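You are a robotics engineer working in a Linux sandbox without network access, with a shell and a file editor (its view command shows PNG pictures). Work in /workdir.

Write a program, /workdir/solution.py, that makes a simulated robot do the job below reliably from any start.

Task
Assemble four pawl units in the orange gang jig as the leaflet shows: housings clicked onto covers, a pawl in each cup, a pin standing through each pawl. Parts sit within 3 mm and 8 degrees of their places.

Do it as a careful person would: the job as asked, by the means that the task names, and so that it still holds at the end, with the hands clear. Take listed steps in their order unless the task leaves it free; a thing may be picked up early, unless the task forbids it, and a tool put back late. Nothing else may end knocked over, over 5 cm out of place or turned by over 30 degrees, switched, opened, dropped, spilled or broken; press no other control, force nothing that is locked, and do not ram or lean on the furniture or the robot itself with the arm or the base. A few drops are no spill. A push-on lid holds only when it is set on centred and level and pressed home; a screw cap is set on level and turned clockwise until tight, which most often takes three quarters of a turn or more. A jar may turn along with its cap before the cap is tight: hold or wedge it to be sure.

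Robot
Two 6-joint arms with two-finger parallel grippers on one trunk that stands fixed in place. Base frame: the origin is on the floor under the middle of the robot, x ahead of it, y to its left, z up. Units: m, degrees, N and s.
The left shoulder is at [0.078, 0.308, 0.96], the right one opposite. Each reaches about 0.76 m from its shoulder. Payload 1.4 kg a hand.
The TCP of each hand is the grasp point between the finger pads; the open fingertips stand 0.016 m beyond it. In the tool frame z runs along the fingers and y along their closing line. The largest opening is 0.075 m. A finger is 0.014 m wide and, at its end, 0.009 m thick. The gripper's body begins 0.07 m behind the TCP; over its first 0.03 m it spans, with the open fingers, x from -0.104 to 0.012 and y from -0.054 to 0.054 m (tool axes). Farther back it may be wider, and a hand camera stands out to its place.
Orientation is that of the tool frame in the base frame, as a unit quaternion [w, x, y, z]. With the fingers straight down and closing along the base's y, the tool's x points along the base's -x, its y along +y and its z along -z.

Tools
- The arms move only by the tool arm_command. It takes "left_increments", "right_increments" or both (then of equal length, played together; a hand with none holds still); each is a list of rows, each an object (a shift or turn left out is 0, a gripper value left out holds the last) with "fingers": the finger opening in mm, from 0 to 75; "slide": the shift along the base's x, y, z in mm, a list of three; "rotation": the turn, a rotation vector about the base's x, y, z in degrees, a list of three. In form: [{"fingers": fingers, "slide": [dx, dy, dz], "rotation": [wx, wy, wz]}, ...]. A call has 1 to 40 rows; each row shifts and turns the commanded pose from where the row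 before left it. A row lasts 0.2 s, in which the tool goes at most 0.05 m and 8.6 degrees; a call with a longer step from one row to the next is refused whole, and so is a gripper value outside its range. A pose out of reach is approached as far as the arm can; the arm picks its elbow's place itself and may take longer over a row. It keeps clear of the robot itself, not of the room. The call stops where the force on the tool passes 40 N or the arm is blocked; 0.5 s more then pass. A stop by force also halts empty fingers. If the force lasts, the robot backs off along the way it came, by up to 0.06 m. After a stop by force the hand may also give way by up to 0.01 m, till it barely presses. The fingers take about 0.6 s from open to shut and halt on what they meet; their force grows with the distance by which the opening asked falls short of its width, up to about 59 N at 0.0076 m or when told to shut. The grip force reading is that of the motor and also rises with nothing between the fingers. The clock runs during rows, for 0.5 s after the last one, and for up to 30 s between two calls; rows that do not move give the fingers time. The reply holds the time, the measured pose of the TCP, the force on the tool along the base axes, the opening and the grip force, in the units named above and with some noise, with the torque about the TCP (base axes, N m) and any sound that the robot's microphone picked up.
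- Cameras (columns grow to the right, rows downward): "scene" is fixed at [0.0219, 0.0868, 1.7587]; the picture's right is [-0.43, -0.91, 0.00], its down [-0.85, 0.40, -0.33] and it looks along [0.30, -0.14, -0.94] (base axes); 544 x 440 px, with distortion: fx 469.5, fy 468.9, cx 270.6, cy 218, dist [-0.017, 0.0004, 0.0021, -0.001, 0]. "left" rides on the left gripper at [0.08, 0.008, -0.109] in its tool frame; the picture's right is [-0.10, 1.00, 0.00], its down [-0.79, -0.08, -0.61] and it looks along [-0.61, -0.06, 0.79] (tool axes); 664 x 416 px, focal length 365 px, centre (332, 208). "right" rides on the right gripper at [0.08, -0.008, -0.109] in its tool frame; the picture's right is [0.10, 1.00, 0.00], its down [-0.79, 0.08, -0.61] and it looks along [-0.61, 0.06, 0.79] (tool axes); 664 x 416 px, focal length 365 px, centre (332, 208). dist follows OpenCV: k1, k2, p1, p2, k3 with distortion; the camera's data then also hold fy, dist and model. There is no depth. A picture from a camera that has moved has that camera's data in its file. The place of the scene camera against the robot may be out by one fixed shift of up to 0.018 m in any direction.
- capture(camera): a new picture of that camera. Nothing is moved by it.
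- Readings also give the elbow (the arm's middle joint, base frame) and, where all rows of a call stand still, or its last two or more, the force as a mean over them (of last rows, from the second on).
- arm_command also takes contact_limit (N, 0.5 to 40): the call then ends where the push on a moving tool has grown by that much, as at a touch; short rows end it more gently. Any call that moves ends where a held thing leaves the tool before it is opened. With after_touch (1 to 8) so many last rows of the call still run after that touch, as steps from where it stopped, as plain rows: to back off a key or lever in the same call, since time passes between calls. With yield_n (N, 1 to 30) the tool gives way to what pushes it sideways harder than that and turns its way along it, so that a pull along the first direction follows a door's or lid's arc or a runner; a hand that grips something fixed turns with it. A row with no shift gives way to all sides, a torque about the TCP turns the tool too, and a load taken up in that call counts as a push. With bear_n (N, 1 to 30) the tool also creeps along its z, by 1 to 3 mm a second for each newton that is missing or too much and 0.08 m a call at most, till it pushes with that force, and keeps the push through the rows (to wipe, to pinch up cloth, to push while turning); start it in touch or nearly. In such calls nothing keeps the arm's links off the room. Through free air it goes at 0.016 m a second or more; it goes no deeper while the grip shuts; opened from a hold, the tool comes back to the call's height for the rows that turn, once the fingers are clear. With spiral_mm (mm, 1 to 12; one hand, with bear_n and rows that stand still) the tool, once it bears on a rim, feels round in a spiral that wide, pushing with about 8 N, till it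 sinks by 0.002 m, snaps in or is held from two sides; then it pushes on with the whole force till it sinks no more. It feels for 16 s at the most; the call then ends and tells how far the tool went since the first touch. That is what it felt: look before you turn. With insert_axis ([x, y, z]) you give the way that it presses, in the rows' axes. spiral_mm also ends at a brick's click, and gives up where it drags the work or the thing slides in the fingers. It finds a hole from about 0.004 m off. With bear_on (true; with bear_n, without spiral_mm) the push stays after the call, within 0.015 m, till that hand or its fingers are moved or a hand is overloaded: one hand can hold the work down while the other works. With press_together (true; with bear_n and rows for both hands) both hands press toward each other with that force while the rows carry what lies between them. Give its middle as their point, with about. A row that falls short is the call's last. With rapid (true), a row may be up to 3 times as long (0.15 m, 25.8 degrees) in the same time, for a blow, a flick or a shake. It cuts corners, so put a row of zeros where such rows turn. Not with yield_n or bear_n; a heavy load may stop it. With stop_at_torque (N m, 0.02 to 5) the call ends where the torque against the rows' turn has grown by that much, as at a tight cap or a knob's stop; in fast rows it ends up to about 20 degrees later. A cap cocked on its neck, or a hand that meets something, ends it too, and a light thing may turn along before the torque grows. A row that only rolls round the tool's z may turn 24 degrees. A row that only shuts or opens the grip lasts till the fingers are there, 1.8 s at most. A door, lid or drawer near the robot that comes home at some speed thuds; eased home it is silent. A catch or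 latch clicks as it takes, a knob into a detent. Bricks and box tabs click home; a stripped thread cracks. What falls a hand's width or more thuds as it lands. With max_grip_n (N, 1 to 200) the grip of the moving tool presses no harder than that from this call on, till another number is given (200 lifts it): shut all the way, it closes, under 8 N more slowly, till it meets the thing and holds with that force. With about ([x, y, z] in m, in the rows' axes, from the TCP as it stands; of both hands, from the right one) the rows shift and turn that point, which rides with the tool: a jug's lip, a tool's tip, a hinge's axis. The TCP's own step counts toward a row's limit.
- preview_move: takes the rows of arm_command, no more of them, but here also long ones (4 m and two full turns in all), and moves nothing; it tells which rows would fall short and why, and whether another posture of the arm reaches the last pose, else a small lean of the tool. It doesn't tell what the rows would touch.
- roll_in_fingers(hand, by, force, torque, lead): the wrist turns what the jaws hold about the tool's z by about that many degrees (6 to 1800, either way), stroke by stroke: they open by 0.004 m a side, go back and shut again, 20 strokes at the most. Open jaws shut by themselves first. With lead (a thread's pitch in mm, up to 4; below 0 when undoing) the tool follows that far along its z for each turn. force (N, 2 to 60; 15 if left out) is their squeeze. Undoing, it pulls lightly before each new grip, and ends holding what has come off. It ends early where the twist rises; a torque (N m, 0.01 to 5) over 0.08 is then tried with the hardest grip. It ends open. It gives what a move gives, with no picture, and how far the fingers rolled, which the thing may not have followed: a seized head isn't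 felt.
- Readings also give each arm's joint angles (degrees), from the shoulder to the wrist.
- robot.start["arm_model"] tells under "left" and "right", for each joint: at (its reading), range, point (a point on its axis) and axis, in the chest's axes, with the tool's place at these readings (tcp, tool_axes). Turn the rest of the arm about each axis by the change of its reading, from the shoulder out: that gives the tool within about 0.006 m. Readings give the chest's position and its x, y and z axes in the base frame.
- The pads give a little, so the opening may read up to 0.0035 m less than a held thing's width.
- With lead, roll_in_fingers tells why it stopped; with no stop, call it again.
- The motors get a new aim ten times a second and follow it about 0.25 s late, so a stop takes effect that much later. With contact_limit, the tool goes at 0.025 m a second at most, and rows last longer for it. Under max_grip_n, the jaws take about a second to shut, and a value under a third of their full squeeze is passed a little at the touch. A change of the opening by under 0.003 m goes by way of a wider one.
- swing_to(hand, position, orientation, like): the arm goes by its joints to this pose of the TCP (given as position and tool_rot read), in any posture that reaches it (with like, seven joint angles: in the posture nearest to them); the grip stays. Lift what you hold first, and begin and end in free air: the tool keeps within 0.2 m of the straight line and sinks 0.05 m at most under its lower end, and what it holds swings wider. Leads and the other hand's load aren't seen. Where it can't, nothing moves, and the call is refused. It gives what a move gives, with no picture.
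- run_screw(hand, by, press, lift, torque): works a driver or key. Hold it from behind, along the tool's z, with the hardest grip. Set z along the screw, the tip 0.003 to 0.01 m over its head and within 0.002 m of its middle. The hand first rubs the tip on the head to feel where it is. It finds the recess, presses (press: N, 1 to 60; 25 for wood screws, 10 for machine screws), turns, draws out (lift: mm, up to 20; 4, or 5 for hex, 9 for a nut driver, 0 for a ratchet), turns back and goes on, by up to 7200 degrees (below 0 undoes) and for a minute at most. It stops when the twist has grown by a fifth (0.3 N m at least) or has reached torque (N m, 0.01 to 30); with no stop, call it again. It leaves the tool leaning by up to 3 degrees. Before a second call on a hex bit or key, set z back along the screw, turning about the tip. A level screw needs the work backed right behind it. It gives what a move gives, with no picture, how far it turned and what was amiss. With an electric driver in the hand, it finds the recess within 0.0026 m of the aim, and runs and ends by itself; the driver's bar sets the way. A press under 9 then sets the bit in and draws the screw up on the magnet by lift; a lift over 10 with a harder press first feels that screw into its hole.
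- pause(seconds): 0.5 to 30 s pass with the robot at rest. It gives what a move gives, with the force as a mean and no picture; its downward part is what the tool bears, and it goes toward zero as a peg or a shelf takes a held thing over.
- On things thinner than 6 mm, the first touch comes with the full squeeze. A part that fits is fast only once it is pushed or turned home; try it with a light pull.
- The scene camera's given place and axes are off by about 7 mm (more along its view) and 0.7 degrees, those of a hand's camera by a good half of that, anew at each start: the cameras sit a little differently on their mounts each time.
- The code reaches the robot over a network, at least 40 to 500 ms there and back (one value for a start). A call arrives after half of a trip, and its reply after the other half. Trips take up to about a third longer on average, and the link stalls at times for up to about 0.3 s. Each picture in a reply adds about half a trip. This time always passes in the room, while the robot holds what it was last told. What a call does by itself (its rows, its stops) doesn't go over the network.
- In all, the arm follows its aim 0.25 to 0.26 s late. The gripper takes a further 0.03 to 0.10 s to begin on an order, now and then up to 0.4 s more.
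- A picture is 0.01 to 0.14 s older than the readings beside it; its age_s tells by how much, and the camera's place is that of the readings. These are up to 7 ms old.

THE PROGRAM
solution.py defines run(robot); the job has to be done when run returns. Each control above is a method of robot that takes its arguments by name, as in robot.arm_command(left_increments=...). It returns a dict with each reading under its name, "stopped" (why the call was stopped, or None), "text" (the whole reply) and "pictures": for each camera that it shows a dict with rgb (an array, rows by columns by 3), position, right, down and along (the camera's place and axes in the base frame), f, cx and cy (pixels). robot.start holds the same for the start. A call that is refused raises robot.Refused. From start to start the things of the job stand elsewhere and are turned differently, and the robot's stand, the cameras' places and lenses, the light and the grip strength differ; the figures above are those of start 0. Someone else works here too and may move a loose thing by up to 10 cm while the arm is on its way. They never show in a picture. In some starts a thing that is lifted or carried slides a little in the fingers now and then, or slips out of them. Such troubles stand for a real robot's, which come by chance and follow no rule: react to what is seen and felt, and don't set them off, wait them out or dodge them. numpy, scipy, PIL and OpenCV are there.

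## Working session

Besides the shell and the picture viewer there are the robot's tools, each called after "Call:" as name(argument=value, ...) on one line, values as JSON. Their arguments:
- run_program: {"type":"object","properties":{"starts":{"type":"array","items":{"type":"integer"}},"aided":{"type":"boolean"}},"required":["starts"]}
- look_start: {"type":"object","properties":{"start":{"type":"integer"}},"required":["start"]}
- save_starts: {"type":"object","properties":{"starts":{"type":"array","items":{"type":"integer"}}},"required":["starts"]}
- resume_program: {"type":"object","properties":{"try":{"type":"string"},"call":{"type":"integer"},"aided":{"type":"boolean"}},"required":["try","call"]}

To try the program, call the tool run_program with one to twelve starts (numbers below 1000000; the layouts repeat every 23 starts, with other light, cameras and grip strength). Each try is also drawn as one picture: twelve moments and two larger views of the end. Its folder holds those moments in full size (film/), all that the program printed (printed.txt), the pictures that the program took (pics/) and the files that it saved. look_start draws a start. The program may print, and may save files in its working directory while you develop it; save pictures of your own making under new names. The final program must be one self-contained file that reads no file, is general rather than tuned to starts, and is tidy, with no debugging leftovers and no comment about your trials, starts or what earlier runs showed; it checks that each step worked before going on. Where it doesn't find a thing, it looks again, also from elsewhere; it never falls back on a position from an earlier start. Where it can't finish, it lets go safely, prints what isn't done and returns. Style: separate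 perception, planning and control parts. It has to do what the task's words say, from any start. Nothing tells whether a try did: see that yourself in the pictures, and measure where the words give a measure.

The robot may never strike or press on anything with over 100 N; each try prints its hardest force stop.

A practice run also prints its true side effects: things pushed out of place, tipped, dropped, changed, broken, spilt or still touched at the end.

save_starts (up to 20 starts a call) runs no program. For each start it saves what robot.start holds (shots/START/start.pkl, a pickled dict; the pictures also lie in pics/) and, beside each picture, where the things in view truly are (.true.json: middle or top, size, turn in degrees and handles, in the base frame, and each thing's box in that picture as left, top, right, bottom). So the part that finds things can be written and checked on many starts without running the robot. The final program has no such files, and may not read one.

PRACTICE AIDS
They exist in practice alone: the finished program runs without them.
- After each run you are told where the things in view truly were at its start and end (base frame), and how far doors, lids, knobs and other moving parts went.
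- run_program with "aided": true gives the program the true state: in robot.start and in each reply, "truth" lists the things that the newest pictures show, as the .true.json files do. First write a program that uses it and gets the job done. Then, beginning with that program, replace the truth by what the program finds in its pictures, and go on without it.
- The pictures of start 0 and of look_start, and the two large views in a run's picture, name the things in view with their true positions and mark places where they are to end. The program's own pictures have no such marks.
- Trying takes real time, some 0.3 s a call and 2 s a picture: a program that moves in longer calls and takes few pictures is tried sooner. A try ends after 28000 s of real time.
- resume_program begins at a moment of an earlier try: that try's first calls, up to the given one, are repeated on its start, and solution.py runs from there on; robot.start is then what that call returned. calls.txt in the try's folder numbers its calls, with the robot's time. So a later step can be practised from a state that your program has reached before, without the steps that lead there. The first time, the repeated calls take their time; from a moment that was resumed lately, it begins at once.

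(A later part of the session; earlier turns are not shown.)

```bash
cd /workdir && cat src/d_track.py
```

```text
# ============================================================================
# Perception
# ============================================================================

# Weights of red, green and blue that make each kind of edge fall off toward its outside.
CUES = {"white": (0.1, 0.45, 0.45), "orange": (1, 0, 0), "blue": (0, 0, 1), "dark": (-0.2, -0.4, -0.4),
        "grey": (0.5, 0, -1), "on orange": (-1, 0, 0), "any": (0.33, 0.33, 0.33)}


class Values:
    """Estimated numbers."""

    def __init__(self, values):
        self.values = np.array(values, float)
        self.size = self.values.size

    def nudge(self, change):
        self.values = self.values + change.reshape(self.values.shape)


class Placed:
    """Something with an estimated pose."""

    size = 6

    def __init__(self, frame):
        self.pose = frame

    def nudge(self, change):
        self.pose = self.pose @ from_twist(change)


class Body(Placed):
    """A thing of known shape. While a hand carries it, its pose is given in that camera's axes."""

    def __init__(self, kind, frame, carrier=None):
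        super().__init__(frame)
        self.kind, self.shape, self.carrier = kind, shape_of(kind), carrier

    @property
    def middle(self):
        return apply(self.pose, self.shape.middle)


class Belief:
    """One joint Gaussian over the errors of all that is estimated."""

    def __init__(self):
        self.nodes, self.cov = [], np.zeros((0, 0))

    def span(self, *nodes):
        starts = dict(zip(self.nodes, np.cumsum([0] + [node.size for node in self.nodes])))
        return np.concatenate([starts[node] + np.arange(node.size) for node in nodes])

    def of(self, *nodes):
        span = self.span(*nodes)
        return self.cov[np.ix_(span, span)]

    def tie(self, node, noise, parents=()):
        """Makes a node's error the sum of noise and of its parents' errors, each through a matrix."""
        if node not in self.nodes:
            self.nodes.append(node)
            self.cov = np.pad(self.cov, (0, node.size))
        rows, own = np.zeros((node.size, len(self.cov))), self.span(node)
        for parent, matrix in parents:
            rows[:, self.span(parent)] += matrix
        cross = rows @ self.cov
        self.cov[own], self.cov[:, own] = cross, cross.T
        self.cov[np.ix_(own, own)] = cross @ rows.T + noise

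    def loosen(self, node, noise):
        self.tie(node, noise, [(node, np.eye(node.size))])

    def drop(self, node):
        own = self.span(node)
        self.cov = np.delete(np.delete(self.cov, own, 0), own, 1)
        self.nodes.remove(node)

    def update(self, nodes, information, pull):
        """Takes in a measurement of some nodes, given in information form."""
        span = self.span(*nodes)
        gain = self.cov[:, span] @ np.linalg.inv(np.eye(len(span)) + information @ self.of(*nodes))
        self.cov = self.cov - gain @ information @ self.cov[span]
        self.cov = (self.cov + self.cov.T) / 2
        nudge_all(self.nodes, gain @ pull)

    def measure(self, nodes, rows, residuals, deviations):
        weighted = np.transpose(rows) / np.square(deviations)
        self.update(nodes, weighted @ rows, weighted @ residuals)


def nudge_all(nodes, change):
    for node, part in zip(nodes, np.split(change, np.cumsum([node.size for node in nodes]))):
        node.nudge(part)


def camera_pose(picture):
    return pose(1000 * np.asarray(picture["position"], float),
                orthogonal(np.c_[picture["right"], picture["down"], picture["along"]]))


def tool_pose(reply, side):
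    return pose(1000 * np.asarray(reply[side + "_position"], float),
                Rotation.from_quat(np.roll(reply[side + "_tool_rot"], -1)).as_matrix())


class Rig:
    """Where a hand and its camera truly are, given what the motors read.

    Each link is off its motor by an offset, a sag under load, a share of the gear's play and a
    remainder that wanders as the arm moves. Every picture refines these, and also the `bloom`:
    by how many pixels this camera shows each kind of edge too far out.
    """

    PLAY = 0.145 * DEG
    WANDER = np.array([0.08, 0.1, 0.1, 0.15, 0.15, 0.15]) * DEG

    def __init__(self, belief, start, side):
        self.belief, self.side, self.chain = belief, side, Chain(start, side)
        self.outward = np.sign(self.chain.points[0, 1])
        self.mount = inv(tool_pose(start, side)) @ camera_pose(start["pictures"][side])
        self.hand = Body("hand", inv(self.mount), side)
        self.errors = Values([np.zeros(6), np.zeros(6), (1, 0, 0, 0, 0.7, 0.7), np.zeros(6)])
        self.table, self.bloom = Values([740.0]), Values(np.zeros(len(CUES)))
        self.joints, self.play = self.chain.posture(tool_pose(start, side)), np.zeros(6)
        self.held, self.sureness = None, 0.0
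        deviations = np.r_[np.full(6, 2 * DEG), np.full(6, 0.3 * DEG), np.full(6, 0.3), self.WANDER]
        belief.tie(self.errors, np.diag(deviations ** 2))
        belief.tie(self.table, np.diag([12.0 ** 2]))
        belief.tie(self.bloom, 0.35 ** 2 * np.eye(len(CUES)))
        lever = adjoint(self.mount)
        belief.tie(self.hand, lever @ spread(4.5, 0.4) @ lever.T)
        self.open_to(1000 * start[side + "_width"])

    def open_to(self, width):
        self.width, self.hand.shape = width, shape_of("hand").opened(width)

    def follow(self, read_tool):
        joints = self.chain.posture(read_tool)
        travel = np.abs(joints - self.joints) / DEG
        self.joints, self.play = joints, self.play_at(joints)
        self.unsettle(np.exp(-travel / 3 - np.linalg.norm(travel) / 40))

    def unsettle(self, kept):
        """Forgets all but a share of what is known of the wandering remainder."""
        scale = np.r_[np.ones(18), np.broadcast_to(kept, 6)]
        self.errors.values = self.errors.values * scale.reshape(4, 6)
        noise = np.r_[np.zeros(18), self.WANDER ** 2] * (1 - scale ** 2)
        self.belief.tie(self.errors, np.diag(noise), [(self.errors, np.diag(scale))])

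    def play_at(self, joints):
        return np.clip(self.play - (joints - self.joints), -self.PLAY, self.PLAY)

    def causes(self, joints):
        return np.array([np.ones(6), self.chain.loads(joints), self.play_at(joints), np.ones(6)])

    def links(self, joints):
        return joints + (self.errors.values * self.causes(joints)).sum(0)

    def tool(self, joints=None):
        return raised(self.chain.forward(self.links(self.joints if joints is None else joints)),
                      -self.table.values[0])

    def camera(self):
        return self.tool() @ inv(self.hand.pose)

    def camera_parents(self):
        """How the camera's pose hangs on what is estimated."""
        links = self.links(self.joints)
        points, axes = self.chain.screws(links)
        to_camera = adjoint(self.hand.pose @ inv(self.chain.forward(links)))
        by_link = to_camera @ np.c_[np.cross(points, axes), axes].T
        return [(self.errors, np.hstack([by_link * cause for cause in self.causes(self.joints)])),
                (self.table, -to_camera[:, 2:3]), (self.hand, -adjoint(self.hand.pose))]

    def rough_postures(self, tools):
        """What the motors would read with the hand at many poses, to within a degree."""
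        return self.chain.inverse(raised(tools, self.table.values[0])) + self.joints - self.links(self.joints)

    def rough_tools(self, postures):
        return raised(self.chain.forward(postures - self.joints + self.links(self.joints)), -self.table.values[0])

    def posture(self, tool):
        """What the motors will read once the hand has gone from here to this pose."""
        links, joints = self.chain.posture(raised(tool, self.table.values[0])), self.joints
        for _ in range(12):
            joints = joints + links - self.links(joints)
        return joints


def sample(image, pixels):
    pixels = np.asarray(pixels, np.float32)
    return cv2.remap(image, pixels[..., 0], pixels[..., 1], cv2.INTER_LINEAR, borderMode=cv2.BORDER_REPLICATE)


def ramp(values, low, high):
    return np.clip((values - low) / (high - low), 0, 1)


class View(Placed):
    """One picture of a hand's camera, with that camera's estimated pose."""

    def __init__(self, picture, rig):
        super().__init__(rig.camera())
        self.rig, self.rgb = rig, np.asarray(picture["rgb"], np.float32)
        self.focal = float(picture["f"])
        self.centre = np.array([picture["cx"], picture["cy"]], float) - 0.5
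        self.limit = np.array([self.rgb.shape[1] - 1, 0.76 * self.rgb.shape[0]])
        self.clear = np.ones(self.rgb.shape[:2], bool)
        self.images, self.scores = {}, {}

    def pixels(self, points):
        """Projects points that are given in the camera's axes."""
        return points[..., :2] / np.maximum(points[..., 2:], 1) * self.focal + self.centre

    def project(self, points):
        return self.pixels(apply(inv(self.pose), points))

    def inside(self, pixels, margin=0):
        """Whether pixels lie in the part of the picture that the palm leaves free."""
        return np.all((pixels >= margin) & (pixels <= self.limit - margin), axis=-1)

    def shows(self, pixels):
        column, row = np.moveaxis(np.clip(pixels, 0, self.limit).astype(int), -1, 0)
        return self.inside(pixels, 2) & self.clear[row, column]

    def to_camera(self, body):
        return body.pose if body.carrier else inv(self.pose) @ body.pose

    def mask_out(self, bodies):
        """Notes which pixels the hand and its load cover."""
        covered = np.zeros(self.rgb.shape[:2], np.uint8)
        for body in bodies:
            for corners in body.shape.lumps():
                outline = np.clip(self.pixels(apply(body.pose, corners)), -3000, 3000)
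                cv2.fillConvexPoly(covered, cv2.convexHull(np.round(outline).astype(np.int32)), 1)
        self.clear = cv2.dilate(covered, np.ones((9, 9), np.uint8)) == 0

    def cue(self, name, blur=0):
        """A grey picture in which the named material is brighter than what lies around it."""
        if (name, blur) not in self.images:
            self.images[name, blur] = cv2.GaussianBlur(self.cue(name), (0, 0), blur) if blur \
                else self.rgb @ np.float32(CUES[name])
        return self.images[name, blur]

    def material(self, name):
        """A picture that steps up by about one where the named material begins."""
        if (name, "material") not in self.images:
            colours = cv2.GaussianBlur(self.rgb, (0, 0), 0.7) + 4
            red, green, blue = np.moveaxis(colours, -1, 0)
            if name == "orange":
                image = ramp(red / green, 1.25, 1.5) * ramp(red, 35, 60)
            elif name == "white":
                image = np.log(np.maximum(colours.min(-1), 50))
            elif name == "blue":
                table = (green > 1.2 * red) & (blue > 0.95 * green) & (blue < 1.4 * green) & (green > 40)
                cast = np.median((blue / green)[table]) if table.any() else 1.15
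                image = ramp(blue / green / cast, 1.08, 1.22) * ramp(blue, 45, 70)
            else:
                tint = np.clip(blue - 0.75 * red, 0, 120)
                around = cv2.morphologyEx(tint, cv2.MORPH_CLOSE, np.ones((55, 55), np.uint8))
                image = ramp(tint / (around + 1), 0.36, 0.22) * ramp(red / blue, 1.9, 1.6) * ramp(blue, 140, 100)
            self.images[name, "material"] = image.astype(np.float32)
        return self.images[name, "material"]


def hidden(view, points, bodies, beyond=False):
    """Whether bodies lie in front of points (in the camera's axes), or anywhere on their sight lines."""
    distance = np.linalg.norm(points, axis=1)
    rays = points / distance[:, None]
    blocked = np.zeros(len(points), bool)
    for body in bodies:
        frame = view.to_camera(body)
        middle, back = apply(frame, body.shape.middle), inv(frame)
        open_rays = np.nonzero(~blocked & (middle @ middle - (rays @ middle) ** 2 < body.shape.radius ** 2))[0]
        if len(open_rays):
            blocked[open_rays] = body.shape.blocks(back[:3, 3], rays[open_rays] @ back[:3, :3].T,
                                                   np.inf if beyond else distance[open_rays])
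    return blocked


class Edges:
    """The edge samples of one body that a view shows, about one to three pixels."""

    def __init__(self, view, body, others):
        self.view, self.body = view, body
        shape, frame = body.shape, view.to_camera(body)
        back = frame[:3, :3].T
        points, first, second = apply(frame, shape.points), shape.first @ back, shape.second @ back
        facing_first, facing_second = (first * points).sum(1) < 0, (second * points).sum(1) < 0
        across = np.cross(unit(points), shape.tangents @ back)
        extent = np.linalg.norm(across, axis=1) * shape.length * view.focal / np.maximum(points[:, 2], 1)
        usable = np.where(shape.rim, facing_second, facing_first != facing_second)
        usable &= (points[:, 2] > 15) & view.inside(view.pixels(points), 4)
        index = np.nonzero(usable)[0]
        index = index[np.diff(np.r_[0, np.cumsum(extent[index])] // (1.5 if shape.radius < 20 else 3)) > 0]
        points, rim, across = points[index], shape.rim[index, None], unit(across[index])
        flank = np.where(rim, shape.first[index] * (1, 1, 0) @ back, first[index] + second[index])
        across *= np.sign((across * flank).sum(1))[:, None]
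        lift = 1.3 * shape.voxel
        outer = points + lift * np.where(rim, unit(flank) / 2 + second[index], across)
        keep = ~hidden(view, outer - lift / 2 * unit(points), [body])
        keep[keep] = ~hidden(view, outer[keep] - 1.5 * unit(points[keep]), others)
        if shape.dark:
            beside = points + np.maximum(1.5 * lift, 0.004 * points[:, 2:]) * across
            keep[keep] = ~hidden(view, beside[keep], [b for b in (body, *others) if b.shape.dark], beyond=True)
        if keep.any() and not body.carrier:
            keep[keep] = view.shows(view.pixels(points[keep]))
        self.index, self.across = index[keep], across[keep] @ back.T
        self.extent = np.maximum(extent[self.index], 1.5 if shape.radius < 20 else 3)
        self.cues = shape.cues[self.index]
        self.project()

    def project(self):
        """Projects the samples anew; `rows` gives their shift in pixels per twist of the body and bloom."""
        view, shape, frame = self.view, self.body.shape, self.view.to_camera(self.body)
        rotation = frame[:3, :3]
        local = shape.points[self.index]
        points = apply(frame, local)
        self.pixels, self.depth = view.pixels(points), points[:, 2]
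        along = view.pixels(points + 0.1 * shape.tangents[self.index] @ rotation.T) - self.pixels
        outward = view.pixels(points + 0.1 * self.across @ rotation.T) - self.pixels
        normals = unit(along[:, ::-1] * (1, -1))
        self.normals = normals * np.where((normals * outward).sum(1) < 0, -1, 1)[:, None]
        scaled = self.normals * view.focal / points[:, 2:]
        by_point = np.c_[scaled, -(scaled * points[:, :2]).sum(1) / self.depth] @ rotation
        self.rows = np.c_[by_point, np.cross(local, by_point), self.cues[:, None] == np.array(list(CUES))]
        self.pixels += (self.rows[:, 6:] @ view.rig.bloom.values)[:, None] * self.normals

    def greys(self, pixels, blur=0):
        """Each sample's cue at a row of pixels."""
        greys = np.zeros(pixels.shape[:2], np.float32)
        for cue in set(self.cues):
            greys[self.cues == cue] = sample(self.view.cue(cue, blur), pixels[self.cues == cue])
        return greys

    def slide(self, deviation):
        """Offsets along the normals after the one shift of the whole outline that suits the picture best."""
        steps = np.linspace(-3, 3, 2 * int(min(2 * deviation, 16)) + 1) * deviation
        shifts = grid(steps, steps)
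        gain = np.median(self.depth) / self.depth
        blur = 1 if deviation < 10 else 2
        pixels = self.pixels[:, None] + gain[:, None, None] * shifts
        inner, outer = (self.greys(pixels + k * blur * self.normals[:, None], blur) for k in (-1.5, 1.5))
        step = np.clip(8 * (inner - outer) / (np.abs(inner) + np.abs(outer) + 50), -1, 1)
        step[self.cues == "any"] = np.abs(step[self.cues == "any"]) / 2
        merit = self.extent @ step / self.extent.sum() - 0.012 * (shifts ** 2).sum(1) / deviation ** 2
        return gain * (self.normals @ shifts[merit.argmax()]), np.full(len(gain), ramp(merit.max(), 0.1, 0.5))

    def search(self, reach):
        """Offset in pixels along the normal, and strength, of the likeliest edge at each sample."""
        reach = np.broadcast_to(reach, len(self.index))[:, None]
        half = int(2 * reach.max()) + 6
        offsets = np.arange(-half, half + 1) * 0.5
        line = self.pixels[:, None] + offsets[:, None] * self.normals[:, None]
        sideways = (self.normals[:, ::-1] * (1, -1) * np.minimum(self.extent / 3, 1.5)[:, None])[:, None]
        profile = sum(self.greys(line + k * sideways) for k in (-1, 0, 1)) / 3
        slope = -2 * ndimage.gaussian_filter1d(profile, 1.2, axis=1, order=1)
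        slope[self.cues == "any"] = np.abs(slope[self.cues == "any"])
        contrast = slope / (np.abs(ndimage.gaussian_filter1d(profile, 3, axis=1)) + 25)
        peak = (slope >= np.roll(slope, 1, 1)) & (slope > np.roll(slope, -1, 1)) & (np.abs(offsets) <= reach)
        merit = (peak & self.view.inside(line, 1)) * np.sqrt(np.clip(contrast, 0, 0.4)) \
            * np.exp(-(offsets / reach) ** 2)
        rows, best = np.arange(len(line)), np.clip(merit.argmax(1), 1, 2 * half - 1)
        before, at, after = (slope[rows, best + k] for k in (-1, 0, 1))
        fine = np.clip((before - after) / np.minimum(before - 2 * at + after, -1e-6) / 2, -1, 1)
        return offsets[best] + fine / 2, ramp(contrast[rows, best], 0.025, 0.095) * (merit[rows, best] > 0)

    def agreement(self):
        """The length of edge, in pixels, that the picture bears out, and the length that it should."""
        offsets, strength = self.search(2.0)
        return np.array([np.minimum(1, 2 * strength) * np.exp(-(offsets / 1.2) ** 2) @ self.extent,
                         self.extent.sum()])


class Fit:
    """Trial poses for views and bodies, under which the bodies' edges lie on the pictures'.

    `shares` tells for each body how much of its visible edge was found, `lengths` how long that edge is.
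    """

    REACHES = (9, 7, 5, 3.5, 2.5, 2, 2)

    def __init__(self, scene, views, bodies):
        self.belief = scene.belief
        self.nodes = [*views, *bodies, *dict.fromkeys(view.rig.bloom for view in views)]
        self.prior = self.belief.of(*self.nodes)
        self.state = np.zeros(len(self.prior))
        self.information, self.pull = np.zeros_like(self.prior), np.zeros(len(self.prior))
        saved, edges = [dict(vars(node)) for node in self.nodes], []
        for step, reach in enumerate(self.REACHES):
            if step in (0, 3):
                edges = [Edges(view, body, scene.others(view, body)) for view in views for body in bodies]
                edges = [edge for edge in edges if len(edge.index) >= 6]
            self._solve([self._measure(edge, reach, slide=step == 0) for edge in edges], reach)
            self._restore(saved)
            nudge_all(self.nodes, self.state)
            for edge in edges:
                edge.project()
        totals = {body: sum((e.agreement() for e in edges if e.body is body), np.zeros(2)) for body in bodies}
        self.lengths = {body: length for body, (_, length) in totals.items()}
        self.shares = {body: found / max(length, 1) for body, (found, length) in totals.items()}
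        self.poses = {body: body.pose for body in bodies}
        self._restore(saved)

    def _restore(self, saved):
        for node, fields in zip(self.nodes, saved):
            vars(node).update(fields)

    def _measure(self, edges, reach, slide):
        starts = dict(zip(self.nodes, np.cumsum([0] + [node.size for node in self.nodes])))
        link = np.zeros((6 + len(CUES), len(self.state)))
        link[:6, starts[edges.body] + np.arange(6)] = np.eye(6)
        link[6:, starts[edges.view.rig.bloom] + np.arange(len(CUES))] = np.eye(len(CUES))
        if not edges.body.carrier:
            link[:6, starts[edges.view] + np.arange(6)] = -adjoint(inv(edges.view.to_camera(edges.body)))
        deviations = np.sqrt(np.abs((edges.rows @ (link @ self.prior @ link.T) * edges.rows).sum(1)))
        typical = np.percentile(deviations, 70)
        offsets, strength = edges.slide(min(typical, 20)) if slide and typical > 2 \
            else edges.search(np.clip(3 * deviations, 2.5, max(reach, 2.5)))
        weights = strength * edges.extent / 3 / max(1.0, edges.extent.sum() / 600) ** 0.5
        pixel = np.median(edges.depth) / edges.view.focal
        slop = np.diag(np.r_[[pixel] * 3, [pixel / edges.body.shape.radius] * 3, np.ones(len(CUES))] ** 2) / 16
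        return link, edges.rows, offsets + edges.rows @ link @ self.state, weights, slop, slide and typical > 2

    def _solve(self, measurements, reach):
        """Robust least squares; `slop` keeps any one outline from counting as exact."""
        for scale in reach * np.array([0.6, 0.4, 0.3, 0.25]):
            self.information, self.pull = np.zeros_like(self.prior), np.zeros(len(self.prior))
            for link, rows, offsets, weights, slop, slid in measurements:
                misfit = (offsets - rows @ link @ self.state) / scale * (not slid)
                weighted = rows.T * (weights / (1 + misfit ** 2) ** 2 / max(0.5, reach / 4) ** 2)
                soft = link.T @ np.linalg.inv(np.eye(len(link)) + weighted @ rows @ slop * (100 if slid else 1))
                self.information += soft @ weighted @ rows @ link
                self.pull += soft @ weighted @ offsets
            self.state = self.prior @ np.linalg.solve(np.eye(len(self.state)) + self.information @ self.prior,
                                                      self.pull)

    def commit(self):
        self.belief.update(self.nodes, self.information, self.pull)
```

```bash
cd /workdir && cat src/e_scene.py src/f_small.py
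```

```text
class Scene:
    """All that is known of the table and of the two hands."""

    def __init__(self, start):
        self.belief, self.bodies, self.views = Belief(), [], []
        self.rigs = {side: Rig(self.belief, start, side) for side in SIDES}

    def all(self, *kinds):
        return [body for body in self.bodies if body.kind in kinds]

    def one(self, kind):
        return next(iter(self.all(kind)), None)

    def standing(self):
        return [body for body in self.bodies if not body.carrier]

    def others(self, view, body):
        """The bodies that may hide this one in a view."""
        if not body.carrier:
            return [other for other in self.standing() if other is not body and other.kind != "leaflet"]
        return [other for other in (view.rig.hand, view.rig.held) if other not in (body, None)]

    def put(self, body, frame, noise, parents=()):
        """Gives a body a new pose, whose error hangs on those of the parents."""
        body.pose = frame
        self.belief.tie(body, noise, parents)
        if body not in self.bodies:
            self.bodies.append(body)

    def put_on(self, body, support, relative, noise):
        self.put(body, support.pose @ relative, noise, [(support, adjoint(inv(relative)))])

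    def put_seen(self, body, frame, view, noise):
        """Enters a body at the height of `frame` on the sight line from a view."""
        to_world = np.kron(np.eye(2), frame[:3, :3])
        ray = frame[:3, 3] - view.pose[:3, 3]
        level = np.diag([1.0, 1, 1, 0, 0, 1])
        level[:3, 2] -= ray / ray[2]
        self.put(body, frame, to_world.T @ noise @ to_world,
                 [(view, to_world.T @ level @ to_world @ adjoint(inv(frame) @ view.pose))])

    def forget(self, body):
        self.bodies.remove(body)
        self.belief.drop(body)

    def bench(self):
        """The near right and far left corner of the bench; a cautious guess while the rack is unknown."""
        rack = self.one("rack")
        return np.add(BENCH, rack.pose[:2, 3]) if rack else np.array([(300, -450), (900, 450)])

    def grab(self, rig, body):
        """Moves a body into the hand that has closed on it."""
        frame = inv(rig.camera()) @ body.pose
        parents = [(node, -adjoint(inv(frame)) @ matrix) for node, matrix in rig.camera_parents()]
        self.put(body, frame, np.zeros((6, 6)), [(body, np.eye(6)), *parents])
        body.carrier, rig.held, rig.sureness = rig.side, body, 1.0
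        self.stir(rig, (0.3, 2, 0.2), (2, 1.5, 2.5))
        in_hand = inv(rig.hand.pose) @ body.pose
        closing, pinch = in_hand[1, :3], np.array(PINCHES[body.kind])
        rows = np.array([np.r_[closing, np.cross(pinch, closing)], np.r_[0, 0, 0, np.cross(UP, closing)]])
        self.belief.measure([body, rig.hand], np.c_[rows, -rows @ adjoint(inv(in_hand))],
                            -np.array([apply(in_hand, pinch)[1], closing[2]]), (0.2, 0.8 * DEG))

    def stir(self, rig, shift, angle):
        """Allows that the held body has moved by so much, in the tool's axes, about where it is pinched."""
        body = rig.held
        lever = adjoint(pose(PINCHES[body.kind], (inv(body.pose) @ rig.hand.pose)[:3, :3]))
        self.belief.loosen(body, lever @ spread(shift, angle) @ lever.T)

    def let_go(self, rig, shift, angle):
        """Leaves the held body where the hand has it, give or take so much."""
        body, rig.held = rig.held, None
        parents = [(node, adjoint(inv(body.pose)) @ matrix) for node, matrix in rig.camera_parents()]
        self.put(body, rig.camera() @ body.pose, spread(shift, angle), [(body, np.eye(6)), *parents])
        body.carrier = None

    def observe(self, side, picture):
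        """Takes a picture in: first the fingers or what they hold, then all that stands in view."""
        rig = self.rigs[side]
        rig.follow(camera_pose(picture) @ inv(rig.mount))
        view = View(picture, rig)
        self.belief.tie(view, spread(0.1, 0.02), rig.camera_parents())
        self.views.append(view)
        if len(self.views) > 16:
            self.belief.drop(self.views.pop(0))
        if rig.held:
            self.track_load(view)
        else:
            self.track(view, [rig.hand])
        view.mask_out([body for body in (rig.hand, rig.held) if body])
        self.track(view, [body for body in self.standing() if worth_tracking(view, body)])
        return view

    def track(self, view, bodies):
        """Fits bodies to a view, leaving out those that the picture doesn't bear out."""
        while bodies:
            fit = Fit(self, [view], bodies)
            view.scores.update({body: (fit.shares[body], fit.lengths[body]) for body in bodies})
            kept = [body for body in bodies if fit.shares[body] > 0.4]
            if not any(fit.lengths[body] for body in bodies if body not in kept):
                fit.commit()
                return
            bodies = kept

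    def track_load(self, view):
        """Fits what the hand holds; where that fits badly, tries whether it has slid or turned in the fingers."""
        rig, body = view.rig, view.rig.held
        fit = Fit(self, [view], [body])
        if fit.shares[body] < max(0.85 * rig.sureness, 0.45):
            start, cov, pinch = body.pose, self.belief.cov.copy(), pose(PINCHES[body.kind])
            closing = (inv(start) @ rig.hand.pose)[:3, 1]
            spins = range(-60, 61, 15) if body.kind == "pawl" else [0]
            trials = [(fit.shares[body] + 0.06, start, cov, fit)]
            for spin, swing in grid(spins, (-16, 0, 16)):
                body.pose, self.belief.cov = start, cov.copy()
                self.stir(rig, (1.5, 0.2, 1.5), (1.5, 7, 1.5))
                body.pose = start @ pinch @ pose(rotation=rot(swing * DEG * closing) @ turn(UP, spin * DEG)) @ inv(pinch)
                self.belief.loosen(body, spread(0, (0, 0, 7 * (body.kind == "pawl"))))
                trial = Fit(self, [view], [body])
                trials.append((trial.shares[body] - abs(swing) / 500, body.pose, self.belief.cov, trial))
            _, body.pose, self.belief.cov, fit = max(trials, key=lambda trial: trial[0])
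        view.scores[body] = fit.shares[body], fit.lengths[body]
        if fit.shares[body] > 0.4:
            fit.commit()
            rig.sureness = fit.shares[body]

    def adopt(self, views, guesses, least_share, least_length):
        """Enters the best of some guesses (kind, pose, noise) at one new body, if the views bear it out."""
        def tried(kind, frame, noise):
            body = Body(kind, frame)
            self.put_seen(body, frame, views[-1], noise)
            return body, Fit(self, views, [body])

        merits = []
        for guess in guesses:
            body, fit = tried(*guess)
            good = fit.shares[body] > least_share and fit.lengths[body] > least_length
            merits.append(good * fit.shares[body] * fit.lengths[body] ** 0.25)
            self.forget(body)
        if max(merits, default=0) == 0:
            return None
        body, fit = tried(*guesses[np.argmax(merits)])
        fit.commit()
        views[-1].scores[body] = fit.shares[body], fit.lengths[body]
        return body


def worth_tracking(view, body):
    middle = apply(inv(view.pose), body.middle)
    reach = 260 if body.shape.radius < 20 else 520
    return body.kind != "leaflet" and 20 < middle[2] and np.linalg.norm(middle) < reach + body.shape.radius \
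        and view.inside(view.pixels(middle), -body.shape.radius * view.focal / middle[2])


def outline_field(views, material, height, cell):
    """The directions in which a material begins, on a level plane, and the plane's points."""
    xs, ys = np.arange(130, 860, cell), np.arange(-680, 680, cell)
    points = np.stack([*np.meshgrid(xs, ys, indexing="ij"), np.full((len(xs), len(ys)), height)], -1)
    total, count = 0, 0
    for view in views:
        pixels = view.project(points)
        seen = view.shows(pixels) & (np.linalg.norm(points - view.pose[:3, 3], axis=-1) < 640)
        level = sample(view.material(material), pixels)
        slope = np.stack([ndimage.gaussian_filter(level, 1.2, order=order) for order in ((1, 0), (0, 1))], -1)
        total = total + slope / (np.linalg.norm(slope, axis=-1, keepdims=True) + 0.04) * seen[..., None]
        count = count + seen
    return (total / np.maximum(count, 1)[..., None]).astype(np.float32), points


def find_outlines(views, kind, material, height, cell, yaws, least):
    """Yields places where the pictures show a shape's outline, best first, each as its likeliest poses."""
    field, points = outline_field(views, material, height, cell)
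    shape = shape_of(kind)
    rim = shape.rim & (shape.cues == material) & (np.abs(shape.points[:, 2] - height) < 7)
    half = int(np.linalg.norm(shape.points[rim, :2], axis=1).max() / cell) + 2
    padded, scores = np.pad(field, ((half, half), (half, half), (0, 0))), []
    for rotation in turn(UP, yaws * DEG):
        stencil = np.zeros((2 * half + 1, 2 * half + 1, 2), np.float32)
        cells = np.round(shape.points[rim] @ rotation[:2].T / cell).astype(int) + half
        np.add.at(stencil, tuple(cells.T), -shape.first[rim] @ rotation[:2].T * shape.length[rim, None])
        scores.append(cv2.matchTemplate(padded, stencil, cv2.TM_CCORR) / shape.length[rim].sum())
    scores = np.array(scores)
    for _ in range(6):
        if scores.max() < least:
            return
        place = np.unravel_index(scores.argmax(), scores.shape)[1:]
        near = np.linalg.norm(points - points[place], axis=-1) < 45
        local, frames = scores[:, near], []
        for _ in range(2):
            k, cell_index = np.unravel_index(local.argmax(), local.shape)
            frames.append(flat_pose(*points[near][cell_index, :2], 0, yaws[k]))
            local[np.abs((yaws - yaws[k] + 180) % 360 - 180) < 25] = -1
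        scores[:, near] = -1
        yield frames


def is_taken(scene, point, margin):
    """Whether a point on the table lies near the middle of a known shell, or under a fixture."""
    return any(np.linalg.norm((body.middle - point)[:2]) < 45 for body in scene.all("cover", "housing")
               if not body.carrier) or \
        any(body.shape.distance(apply(inv(body.pose), point)) < margin
            for body in scene.all("jig", "strip", "rack", "leaflet"))


def discover(scene, view):
    """Looks in one view for the fixtures, covers and housings that are still unknown."""
    def on_table(shift, angle):
        return spread((shift, shift, 0.2), (0.15, 0.15, angle))

    if not scene.one("jig"):
        for frames in find_outlines([view], "jig", "orange", PLATE, 6, np.arange(-45, 45, 5), 0.4):
            guesses = [("jig", frames[0] @ flat_pose(0, 0, 0, yaw), on_table(6, 3)) for yaw in (0, 90, 180, 270)]
            if scene.adopt([view], guesses, 0.6, 900):
                break
    if not (scene.one("strip") and scene.one("rack")):
        for frames in find_outlines([view], "strip", "blue", 7, 3, np.arange(-90, 90, 4), 0.55):
            if not is_taken(scene, frames[0][:3, 3], 30):
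                scene.adopt([view], [(kind, frames[0], on_table(4, 3)) for kind in ("strip", "rack")
                                     if not scene.one(kind)], 0.6, 200)
    if len(scene.all("cover", "housing")) < 2 * len(STATIONS):
        for like, height, least in (("cover", 17, 0.55), ("housing", 9, 0.3)):
            for frames in find_outlines([view], like, "white", height, 2.5, np.arange(-180, 180, 10), least):
                if not is_taken(scene, frames[0][:3, 3], 15):
                    scene.adopt([view], [(kind, frame, on_table(4, 6))
                                         for kind in ("cover", "housing") for frame in frames], 0.65, 130)


def discover_leaflet(scene, views):
    for frames in find_outlines(views, "leaflet", "white", 1, 5, np.arange(-30, 31, 3), 0.35):
        if frames[0][0, 3] > 450:
            scene.put(Body("leaflet", frames[0]), frames[0], spread(5, 2))
            return


def dark_spots(scene, views, centre, reach):
    """Points around `centre` that look dark in every view that shows them, darkest first."""
    points = np.stack(np.meshgrid(*(centre[k] + np.arange(-reach, reach, 2.0) for k in (0, 1)),
                                  (4, 8, 12, 16, 20), indexing="ij"), -1)
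    points = points.reshape(len(points), -1, 3)
    votes, count = 0, 0
    for view in views:
        pixels = view.project(points)
        seen = view.shows(pixels)
        votes = votes + seen * np.log(sample(cv2.GaussianBlur(view.material("grey"), (0, 0), 5), pixels) + 0.05)
        count = count + seen
    darkness = np.exp(votes / np.maximum(count, 1)) * (count >= 2)
    points, darkness = points[darkness > 0.45], darkness[darkness > 0.45]
    for body in scene.standing():
        local = apply(inv(body.pose), points)
        if body.kind in ("strip", "rack"):
            darkness[np.hypot(local[:, 0] - BOLT[0], np.abs(local[:, 1]) - BOLT[1]) < 5] = 0
        else:
            darkness[body.shape.distance(local) < (12 if body.kind == "cover" else 5)] = 0
    while darkness.any():
        spot = points[darkness.argmax()]
        darkness[np.linalg.norm(points - spot, axis=1) < 9] = 0
        yield spot


def tangent_planes(view, spot):
    """Outward normals of the planes through the camera that touch the dark blob at a spot."""
    centre, radius = view.project(spot), 14 * view.focal / apply(inv(view.pose), spot)[2]
    rows, columns = np.indices(view.clear.shape)
    near = np.hypot(columns - centre[0], rows - centre[1]) < radius
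    labels = ndimage.label(near & view.clear & (view.material("grey") > 0.5))[0]
    label = view.shows(centre) and labels[int(centre[1]), int(centre[0])]
    if not label:
        return np.zeros((0, 3))
    blob, directions = np.argwhere(labels == label)[:, ::-1], circle(0, 0, 1)
    touches = blob[(blob @ directions.T).argmax(0)] + 0.5 * directions
    normals = np.c_[directions, -((touches - view.centre) * directions).sum(1) / view.focal]
    return unit(normals[view.shows(touches + 2 * directions)]) @ view.pose[:3, :3].T


@functools.cache
def all_rotations():
    heights = np.linspace(1, -1, 330)
    leans = turn(UP, 2.39996 * np.arange(330)) @ turn(LEFT, np.arccos(heights))
    return (leans[:, None] @ turn(UP, np.arange(0, 360, 10) * DEG)).reshape(-1, 3, 3)


def pawl_poses(views, spot, count=7):
    """The distinct poses of a pawl whose silhouettes best fill the dark blobs at a spot."""
    planes = [tangent_planes(view, spot) for view in views]
    if sum(len(normals) > 10 for normals in planes) < 2:
        return []
    normals = np.vstack(planes)
    levels = np.concatenate([own @ (view.pose[:3, 3] - spot) for own, view in zip(planes, views)])
    rotations, corners = all_rotations(), shape_of("pawl").corners
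    corners = corners[ConvexHull(corners).vertices]
    gaps = levels - functools.reduce(np.maximum, (rotations @ corner @ normals.T for corner in corners))
    rows, weights = np.c_[normals, np.ones(len(normals))], np.ones_like(gaps)
    for _ in range(3):
        normal_matrix = (weights @ (rows[:, :, None] * rows[:, None]).reshape(-1, 16)).reshape(-1, 4, 4)
        shifts = np.linalg.solve(normal_matrix + np.diag([0.01, 0.01, 0.01, 5]), ((weights * gaps) @ rows)[..., None])
        weights = 1 / (1 + (gaps - shifts[..., 0] @ rows.T) ** 2 / 0.5)
    merit, frames = weights.mean(1), []
    while len(frames) < count and merit.max() > 0.55:
        best = merit.argmax()
        frames.append(pose(spot + shifts[best, :3, 0], rotations[best]))
        merit[(rotations * rotations[best]).sum((1, 2)) > 1 + 2 * np.cos(30 * DEG)] = 0
    return frames


def discover_pawls(scene, views, centre, reach):
    """Enters the unknown pawls that some close views show around a point."""
    found = []
    for spot in itertools.islice(dark_spots(scene, views, centre, reach), 14):
        if len(scene.all("pawl")) >= len(STATIONS) or any(np.linalg.norm(p.middle - spot) < 11 for p in found):
            continue
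        rough = scene.adopt(views, [("pawl", frame, spread(1, 7)) for frame in pawl_poses(views, spot)], 0.45, 100)
        if rough:
            scene.forget(rough)
            pawl = scene.adopt(views, [("pawl", rough.pose @ flat_pose(0, 0, 0, spin), spread(0.8, 7))
                                       for spin in (0, 120, 240)], 0.7, 100)
            if pawl and any(np.linalg.norm(p.middle - pawl.middle) < 6 for p in scene.all("pawl") if p is not pawl):
                scene.forget(pawl)
            elif pawl:
                settle_flat(scene, pawl)
                found.append(pawl)
    return found


def settle_flat(scene, body):
    """Takes a body that looks nearly level to be level, and one that is nearly on the table to be on it."""
    if tilt_of(body.pose) < 9:
        up = body.pose[2, :3]
        scene.belief.measure([body], np.eye(6)[3:5], np.cross(UP, up)[:2], np.full(2, DEG))
        if abs(body.pose[2, 3]) < 2:
            scene.belief.measure([body], np.r_[up, 0, 0, 0][None], -body.pose[2:3, 3], [0.15])
```

```bash
cd /workdir && cat src/g_plan.py
```

```text
# ============================================================================
# Planning
# ============================================================================

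FINGERTIP = 17.6
# The hand behind its fingers as rounded boxes (low corner, high corner, radius): palm, wrist, camera.
BULK = (((-104, -54, -100), (12, 54, -60), 3), ((-75, -25, -235), (-15, 25, -100), 30),
        ((20, -10, -122), (87, 10, -118), 26))
ROBOT_STAND = (190, 145)
DOWNWARD = np.diag([-1.0, 1, -1])

Grasps = collections.namedtuple("Grasps", "poses widths costs")
Move = collections.namedtuple("Move", "side grasp width goal index")


def hand_rotations(yaws, tilts):
    """Tool axes with level pads; a positive tilt points the fingers away from the camera."""
    return turn(UP, np.multiply(yaws, DEG)) @ turn(LEFT, np.multiply(tilts, -DEG)) @ DOWNWARD


def finger_distance(points, width):
    """Distance of points in the tool's axes from the fingers."""
    levels, *sections = np.transpose(FINGER)
    x, y, z = np.moveaxis(points, -1, 0)
    back, front, _, outer = (np.interp(z, levels, section) for section in sections)
    y = np.abs(y) - width / 2
    gaps = np.array([np.maximum(0.77 * (back - x), x - front), np.maximum(-y, y - outer),
                     np.maximum(z - FINGERTIP, levels[0] - z)])
    return np.linalg.norm(np.maximum(gaps, 0), axis=0)


def hand_distance(points, width):
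    boxes = [np.linalg.norm(points - np.clip(points, low, high), axis=-1) - radius for low, high, radius in BULK]
    return np.min([finger_distance(points, width), *boxes], axis=0)


def hand_corners(width):
    """The hand's outermost points, each with a radius."""
    sections = (*FINGER[1:], (FINGERTIP, *FINGER[-1][1:]))
    fingers = [grid((back, front), np.outer((-1, 1), (width / 2, width / 2 + outer)).ravel(), [z], [0])
               for z, back, front, _, outer in sections]
    table = np.vstack(fingers + [grid(*zip(low, high), [radius]) for low, high, radius in BULK])
    return table[:, :3], table[:, 3]


class Obstacles:
    """The bench, the wall on its right, the robot's own stand and the bodies that stand on the bench."""

    def __init__(self, scene, ignore=()):
        self.bodies = [body for body in scene.standing() if body not in ignore]
        self.margins = [10 * (body.kind == "leaflet") for body in self.bodies]
        self.unseen_leaflet, self.wall = not scene.one("leaflet"), scene.bench()[0, 1] + 25

    def distance(self, points):
        """Distance of points from the nearest body or the stand."""
        nearest = np.linalg.norm(np.maximum(points[..., ::2] - ROBOT_STAND, 0), axis=-1)
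        for body, margin in zip(self.bodies, self.margins):
            nearest = np.minimum(nearest, body.shape.distance(apply(inv(body.pose), points)) - margin)
        return nearest

    def clearance(self, tools, width, load=None):
        """How far the hand stays from everything at each pose, with the points of a load if given."""
        corners, radii = hand_corners(width)
        if load is not None:
            corners, radii = np.r_[corners, load], np.r_[radii, np.zeros(len(load))]
        corners = apply(tools, corners)
        distances = np.min([self.distance(corners), corners[..., 2], corners[..., 1] - self.wall], axis=0)
        if self.unseen_leaflet:
            distances = np.minimum(distances, np.maximum(550 - corners[..., 0], corners[..., 2] - 290))
        nearest = (distances - radii).min(1)
        for body, margin in zip(self.bodies, self.margins):
            close = (body.shape.distance(apply(inv(body.pose), corners)) - radii).min(1) < 45
            if close.any():
                points = apply(inv(tools[close]) @ body.pose, body.shape.skin).astype(np.float32)
                nearest[close] = np.minimum(nearest[close], hand_distance(points, width).min(1) - margin)
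        return nearest


def grasp_family(kind, width, line, yaws, tilts, depths, shifts, purchase):
    """Grasps that pinch a part along a line of contact, as rows (pose, width, cost).

    For each way of holding the hand and each depth of the fingertips beyond the line's middle, it
    keeps the sideways shift that covers the most of the line without touching the rest of the part.
    """
    line, skin = np.linspace(*line, 15), shape_of(kind).skin
    for yaw, tilt, depth in grid(yaws, tilts, depths):
        rotation = hand_rotations(yaw, tilt)
        poses = pose(line[7], rotation) @ pose(grid(shifts, [0], [depth - FINGERTIP]))
        points = apply(inv(poses), skin[np.linalg.norm(skin - line[7], axis=1) < width / 2 + 40])
        free = np.min([finger_distance(points, width + more).min(1) for more in (1.2, 6, 12)], axis=0) > 0.5
        x, _, z = np.moveaxis(apply(inv(poses), line), -1, 0)
        inset = np.min([FINGERTIP - z, FINGER[-1][2] - x, x - FINGER[-1][1]], axis=0)
        covered = free * ramp(inset, 0, 2).mean(1) * np.linalg.norm(line[-1] - line[0])
        best = np.argmax(covered - 0.01 * np.abs(shifts))
        if covered[best] > 0.35 * purchase:
            yield poses[best], width, 3 * max(0, 1 - covered[best] / purchase)


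@functools.cache
def grasps_of(kind):
    around, tilts, shifts = np.arange(0, 360, 15), np.arange(-32, 49, 8), np.arange(-8, 8.1, 1)
    if kind == "cover":
        rows = [*grasp_family(kind, 2 * BODY_RADIUS, ((0, 0, 12), (1, 0, 18)), (0, 180), tilts, (5, 7), shifts, 5.5),
                *((frame, width, cost + 3) for frame, width, cost in grasp_family(
                    kind, 69.7, ((5.8, 0, 12), (5.8, 0, 17)), (90, 270), tilts, (7,), shifts, 4))]
    elif kind == "housing":
        rows = grasp_family(kind, 22.44, ((0, 0, 18), (0, 0, 34)), around, tilts, (6, 9), shifts, 13)
    elif kind == "pawl":
        rows = grasp_family(kind, 7.6, ((0, 0, 3.4), (0, 0, 9.5)), around, np.arange(-120, 121, 10),
                            (-0.5, 1, 2.5), shifts, 3)
    else:
        rows = grasp_family(kind, 4.92, ((0, 0, PIN_LENGTH - 2), (0, 0, PIN_LENGTH)), around, tilts, (5,), shifts, 2)
    return Grasps(*map(np.array, zip(*rows)))


def approach_width(width):
    return min(75, width + (8 if width < 10 else 16))


def release_width(width):
    return min(75, width + (4 if width < 10 else 9))


def reach_costs(rig, tools):
    """What it costs to work at tool poses; infinite where the arm cannot, or cannot lift from there."""
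    costs = np.full(tools.shape[:-2], np.inf)
    upright = (tools[..., 2, 2] < -0.6) & (rig.outward * tools[..., 1, 3] > -200)
    slack = np.minimum(*(rig.chain.slack(rig.rough_postures(raised(tools[upright], lift))) for lift in (0, 60)))
    lean = np.arccos(np.clip(-tools[upright][:, 2, 2], -1, 1)) / DEG
    costs[upright] = np.where(slack > 2.5, (lean / 28) ** 2 + (np.maximum(11 - slack, 0) / 5) ** 2, np.inf)
    return costs


class Router:
    """Finds the cheapest way to bring a part to one of some goals, at once or by way of a set-down."""

    SET_DOWN = 4.0

    def __init__(self, scene, part, goals, goal_costs, stages, shunned):
        self.rigs, self.obstacles = scene.rigs, Obstacles(scene, [part])
        self.grasps = grasps_of(part.kind)
        self.count, self.goal_costs = len(self.grasps.poses), np.reshape(goal_costs, (-1, 1))
        self.places = np.concatenate([[part.pose], goals, stages])
        self.goals, self.stages = slice(1, 1 + len(goals)), slice(1 + len(goals), None)
        self.costs = np.full((len(self.places), len(SIDES) * self.count), np.inf)
        self.checked = np.zeros((len(self.places), self.count), bool)
        self.own = np.tile(self.grasps.costs, len(SIDES))
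        self._estimate(slice(0, self.goals.stop))
        for side, tool in shunned:
            turned = np.linalg.norm(rotvec(inv(tool) @ part.pose @ self.grasps.poses), axis=1) / DEG
            self.costs[0].reshape(len(SIDES), -1)[SIDES.index(side), turned < 12] += 2

    def _estimate(self, rows):
        tools = self.places[rows, None] @ self.grasps.poses
        self.costs[rows] = np.hstack([reach_costs(self.rigs[side], tools) for side in SIDES])

    def _check(self, place, ranking):
        """Adds the cost of tight clearance to the likeliest grasps at a place that are still unchecked."""
        ranking = np.where(self.checked[place], np.inf, ranking.reshape(len(SIDES), -1).min(0))
        batch = np.argsort(ranking)[:12]
        for width in set(self.grasps.widths[batch]):
            chosen = batch[np.isfinite(ranking[batch]) & (self.grasps.widths[batch] == width)]
            if len(chosen):
                tools = self.places[place] @ self.grasps.poses[chosen]
                opened = approach_width(width) if place == 0 else release_width(width)
                room = np.min([self.obstacles.clearance(raised(tools, lift), opening) for lift, opening
                               in ((0, width), (0, opened), (8, opened), (22, opened))], axis=0)
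                self.costs[place].reshape(len(SIDES), -1)[:, chosen] += \
                    np.where(room > 0.3, 3 * np.exp(-np.maximum(room, 0) / 1.5), np.inf)
                self.checked[place, chosen] = True

    def _legs(self, staged):
        """The cheapest route by the present estimates: its cost, and its legs as (from, to, option)."""
        picking, placing = self.costs[0] + self.own, self.costs[self.goals] + self.goal_costs
        goal, option = np.unravel_index(np.argmin(picking + placing), placing.shape)
        best = picking[option] + placing[goal, option], [(0, 1 + goal, option)]
        if staged:
            there, onward = picking + self.costs[self.stages], self.costs[self.stages] + self.own + placing.min(0)
            distances = np.linalg.norm(self.places[self.stages, None, :3, 3] - self.places[:2, :3, 3], axis=2)
            totals = there.min(1) + np.minimum(onward.min(1), 50 + distances[:, 1] / 20) + distances.sum(1) / 400
            stage = np.argmin(totals)
            if totals[stage] + self.SET_DOWN < best[0]:
                place, option = self.stages.start + stage, onward[stage].argmin()
                legs = [(0, place, there[stage].argmin()), (place, 1 + placing[:, option].argmin(), option)]
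                best = totals[stage] + self.SET_DOWN, legs[:1 + (onward[stage].min() < 50)]
        return best

    def _search(self, staged):
        for _ in range(400):
            cost, legs = self._legs(staged)
            unchecked = [(place, start, end) for start, end, option in legs for place in (start, end)
                         if not self.checked[place, option % self.count]]
            if not np.isfinite(cost) or not unchecked:
                return cost, legs
            place, start, end = unchecked[0]
            self._check(place, self.costs[start] + self.costs[end] + self.own)
        return np.inf, []

    def first_move(self):
        """The route's first move, with the number of the goal that it ends on, if any; None if there is no way."""
        cost, legs = self._search(False)
        if cost > self.SET_DOWN + 2 and len(self.places) > self.stages.start:
            self._estimate(self.stages)
            cost, legs = self._search(True)
        if not np.isfinite(cost):
            return None
        self.cost, self.legs = cost, legs
        _, end, option = legs[0]
        side, grasp = divmod(option, self.count)
        return Move(SIDES[side], self.grasps.poses[grasp], self.grasps.widths[grasp], self.places[end],
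                    end - 1 if end < self.goals.stop else None)


def free_spots(scene, part, count):
    """Bare places on the bench, spread evenly."""
    (near, right), (_, left) = scene.bench()
    spots = grid(np.arange(near + 65, 620, 12), np.arange(right + 150, left - 150, 12), [9])
    room = Obstacles(scene, [part]).distance(spots) - part.shape.radius
    merit, chosen = np.where(room > 6, np.minimum(room, 45), 0), []
    while merit.any() and len(chosen) < count:
        chosen.append(spots[np.argmax(merit - spots[:, 0] / 30 - 1e3 * (merit == 0))] * (1, 1, 0))
        merit[np.linalg.norm(spots[:, :2] - chosen[-1][:2], axis=1) < 55] = 0
    return np.reshape(chosen, (-1, 3))


def resting_poses(part, spots, rotations):
    """The part turned in each way, with its middle over each spot and its lowest point just off the table."""
    frames = pose(rotation=rotations)
    middles = apply(frames, part.shape.middle[None])[:, 0]
    middles[:, 2] = apply(frames, part.shape.corners)[..., 2].min(1) - 0.5
    return pose(spots[:, None] - middles, rotations).reshape(-1, 4, 4)


def plan_move(scene, part, goals, goal_costs, shunned=()):
    """The next move toward a goal. A tipped part is first stood up on the bare table."""
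    spots, yaws = free_spots(scene, part, 14), turn(UP, np.arange(0, 360, 30) * DEG)
    if tilt_of(part.pose) < 12:
        router = Router(scene, part, goals, goal_costs, resting_poses(part, spots, yaws), shunned)
        return router.first_move()
    up = part.pose[2, :3]
    leans = np.array([0, 12, 24, 34])
    leans = leans[leans < tilt_of(part.pose)]
    rotations = (yaws[:, None] @ turn(unit(np.cross(up, UP)), leans * DEG)).reshape(-1, 3, 3)
    spots = spots[np.argsort(np.linalg.norm(spots - part.middle, axis=1) + spots[:, 0])[:5]]
    stages = resting_poses(part, spots, yaws @ part.pose[:3, :3])[:None if tilt_of(part.pose) > 75 else 0]
    costs = np.tile((leans / 20) ** 2, len(spots) * len(yaws))
    move = Router(scene, part, resting_poses(part, spots, rotations), costs, stages, shunned).first_move()
    return move and move._replace(index=None)


def tool_for(rig, place):
    """The tool pose at which the hand has its load at a place, or at each of many."""
    return place @ inv(rig.held.pose) @ rig.hand.pose


def plan_release(scene, rig, places, costs):
    """The number of the cheapest place at which the hand can leave its load as it lies; None if there is none."""
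    tools, obstacles = tool_for(rig, places), Obstacles(scene)
    costs = costs + reach_costs(rig, tools)
    for index in np.argsort(costs)[:min(60, np.isfinite(costs).sum())]:
        if obstacles.clearance(raised(tools[index], (0, 8, 22)), release_width(rig.width)).min() > 0:
            return index
    return None


def plan_transit(scene, rig, goal):
    """Tool poses by way of which the hand gets to a goal, lifting as little as is safe; None if there are none."""
    obstacles, start = Obstacles(scene), rig.tool()
    load = apply(inv(rig.hand.pose) @ rig.held.pose, thinned(rig.held.shape.skin, 8)) if rig.held else None
    ends = obstacles.clearance(np.array([start, goal]), rig.width, load)
    shares = np.linspace(0, 1, 13)[:, None]

    def is_clear(tools):
        postures = rig.rough_postures(np.array(tools))
        if rig.chain.slack(postures[1:]).min() < 1:
            return False
        for k, (first, second) in enumerate(zip(postures, postures[1:])):
            path = rig.rough_tools(first + shares * (second - first))
            needed = np.minimum(12, np.minimum(*(end - 1 + 0.15 * np.linalg.norm(path[:, :3, 3] - tool[:3, 3], axis=1)
                                                 for end, tool in zip(ends, (start, goal)))))
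            if (obstacles.clearance(path, rig.width, load) < needed).any():
                return False
        return True

    for detour in ([], [pose((330, 180 * rig.outward, 240), DOWNWARD)]):
        for height in (0, 60, 85, 110, 140, 180):
            lifted = [raised(tool, height - tool[2, 3]) if height > tool[2, 3] + 3 else None for tool in (start, goal)]
            tools = [tool for tool in (lifted[0], *detour, lifted[1], goal) if tool is not None]
            if is_clear([start, *tools]):
                return tools
    return None


def parking_pose(scene, rig):
    """A high pose on the arm's own side."""
    return pose((270, np.clip(450 * rig.outward, *(scene.bench()[:, 1] + (125, -100))), 240), DOWNWARD)


def plan_view(scene, rig, target, distance, yaw=0, tilt=0, avoid=()):
    """The cost and the tool pose of a view of a point, as near as may be to a wanted yaw and tilt.

    The point shows just above the fingertips. Directions near those in `avoid` cost more.
    """
    options = grid(np.arange(-150, 151, 15), np.arange(-30, 41, 10), distance * np.array([1, 1.15, 1.35, 1.7]))
    rotations = hand_rotations(options[:, 0], options[:, 1])
    camera = inv(rig.hand.pose)
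    sight = rotations @ camera[:3, :3] @ unit((0, -0.29, 1))
    tools = pose(target - options[:, 2:] * sight - rotations @ camera[:3, 3], rotations)
    slack = rig.chain.slack(rig.rough_postures(tools))
    costs = ((options[:, 0] - yaw) / 40) ** 2 + ((options[:, 1] - tilt) / 20) ** 2 \
        + 6 * (options[:, 2] / distance - 1) + (np.maximum(10 - slack, 0) / 5) ** 2
    for direction in avoid:
        costs += 6 * ramp(sight @ direction, np.cos(28 * DEG), 1)
    costs[slack < 3] = np.inf
    obstacles = Obstacles(scene)
    for batch in np.array_split(np.argsort(costs)[:np.isfinite(costs).sum()], 30):
        if len(batch):
            rays = target - np.linspace(25, 120, 20)[:, None] * sight[batch, None]
            good = (obstacles.clearance(tools[batch], rig.width) > 14) & (obstacles.distance(rays).min(1) > 4)
            if good.any():
                return costs[batch[good][0]], tools[batch[good][0]]
    return np.inf, None
```

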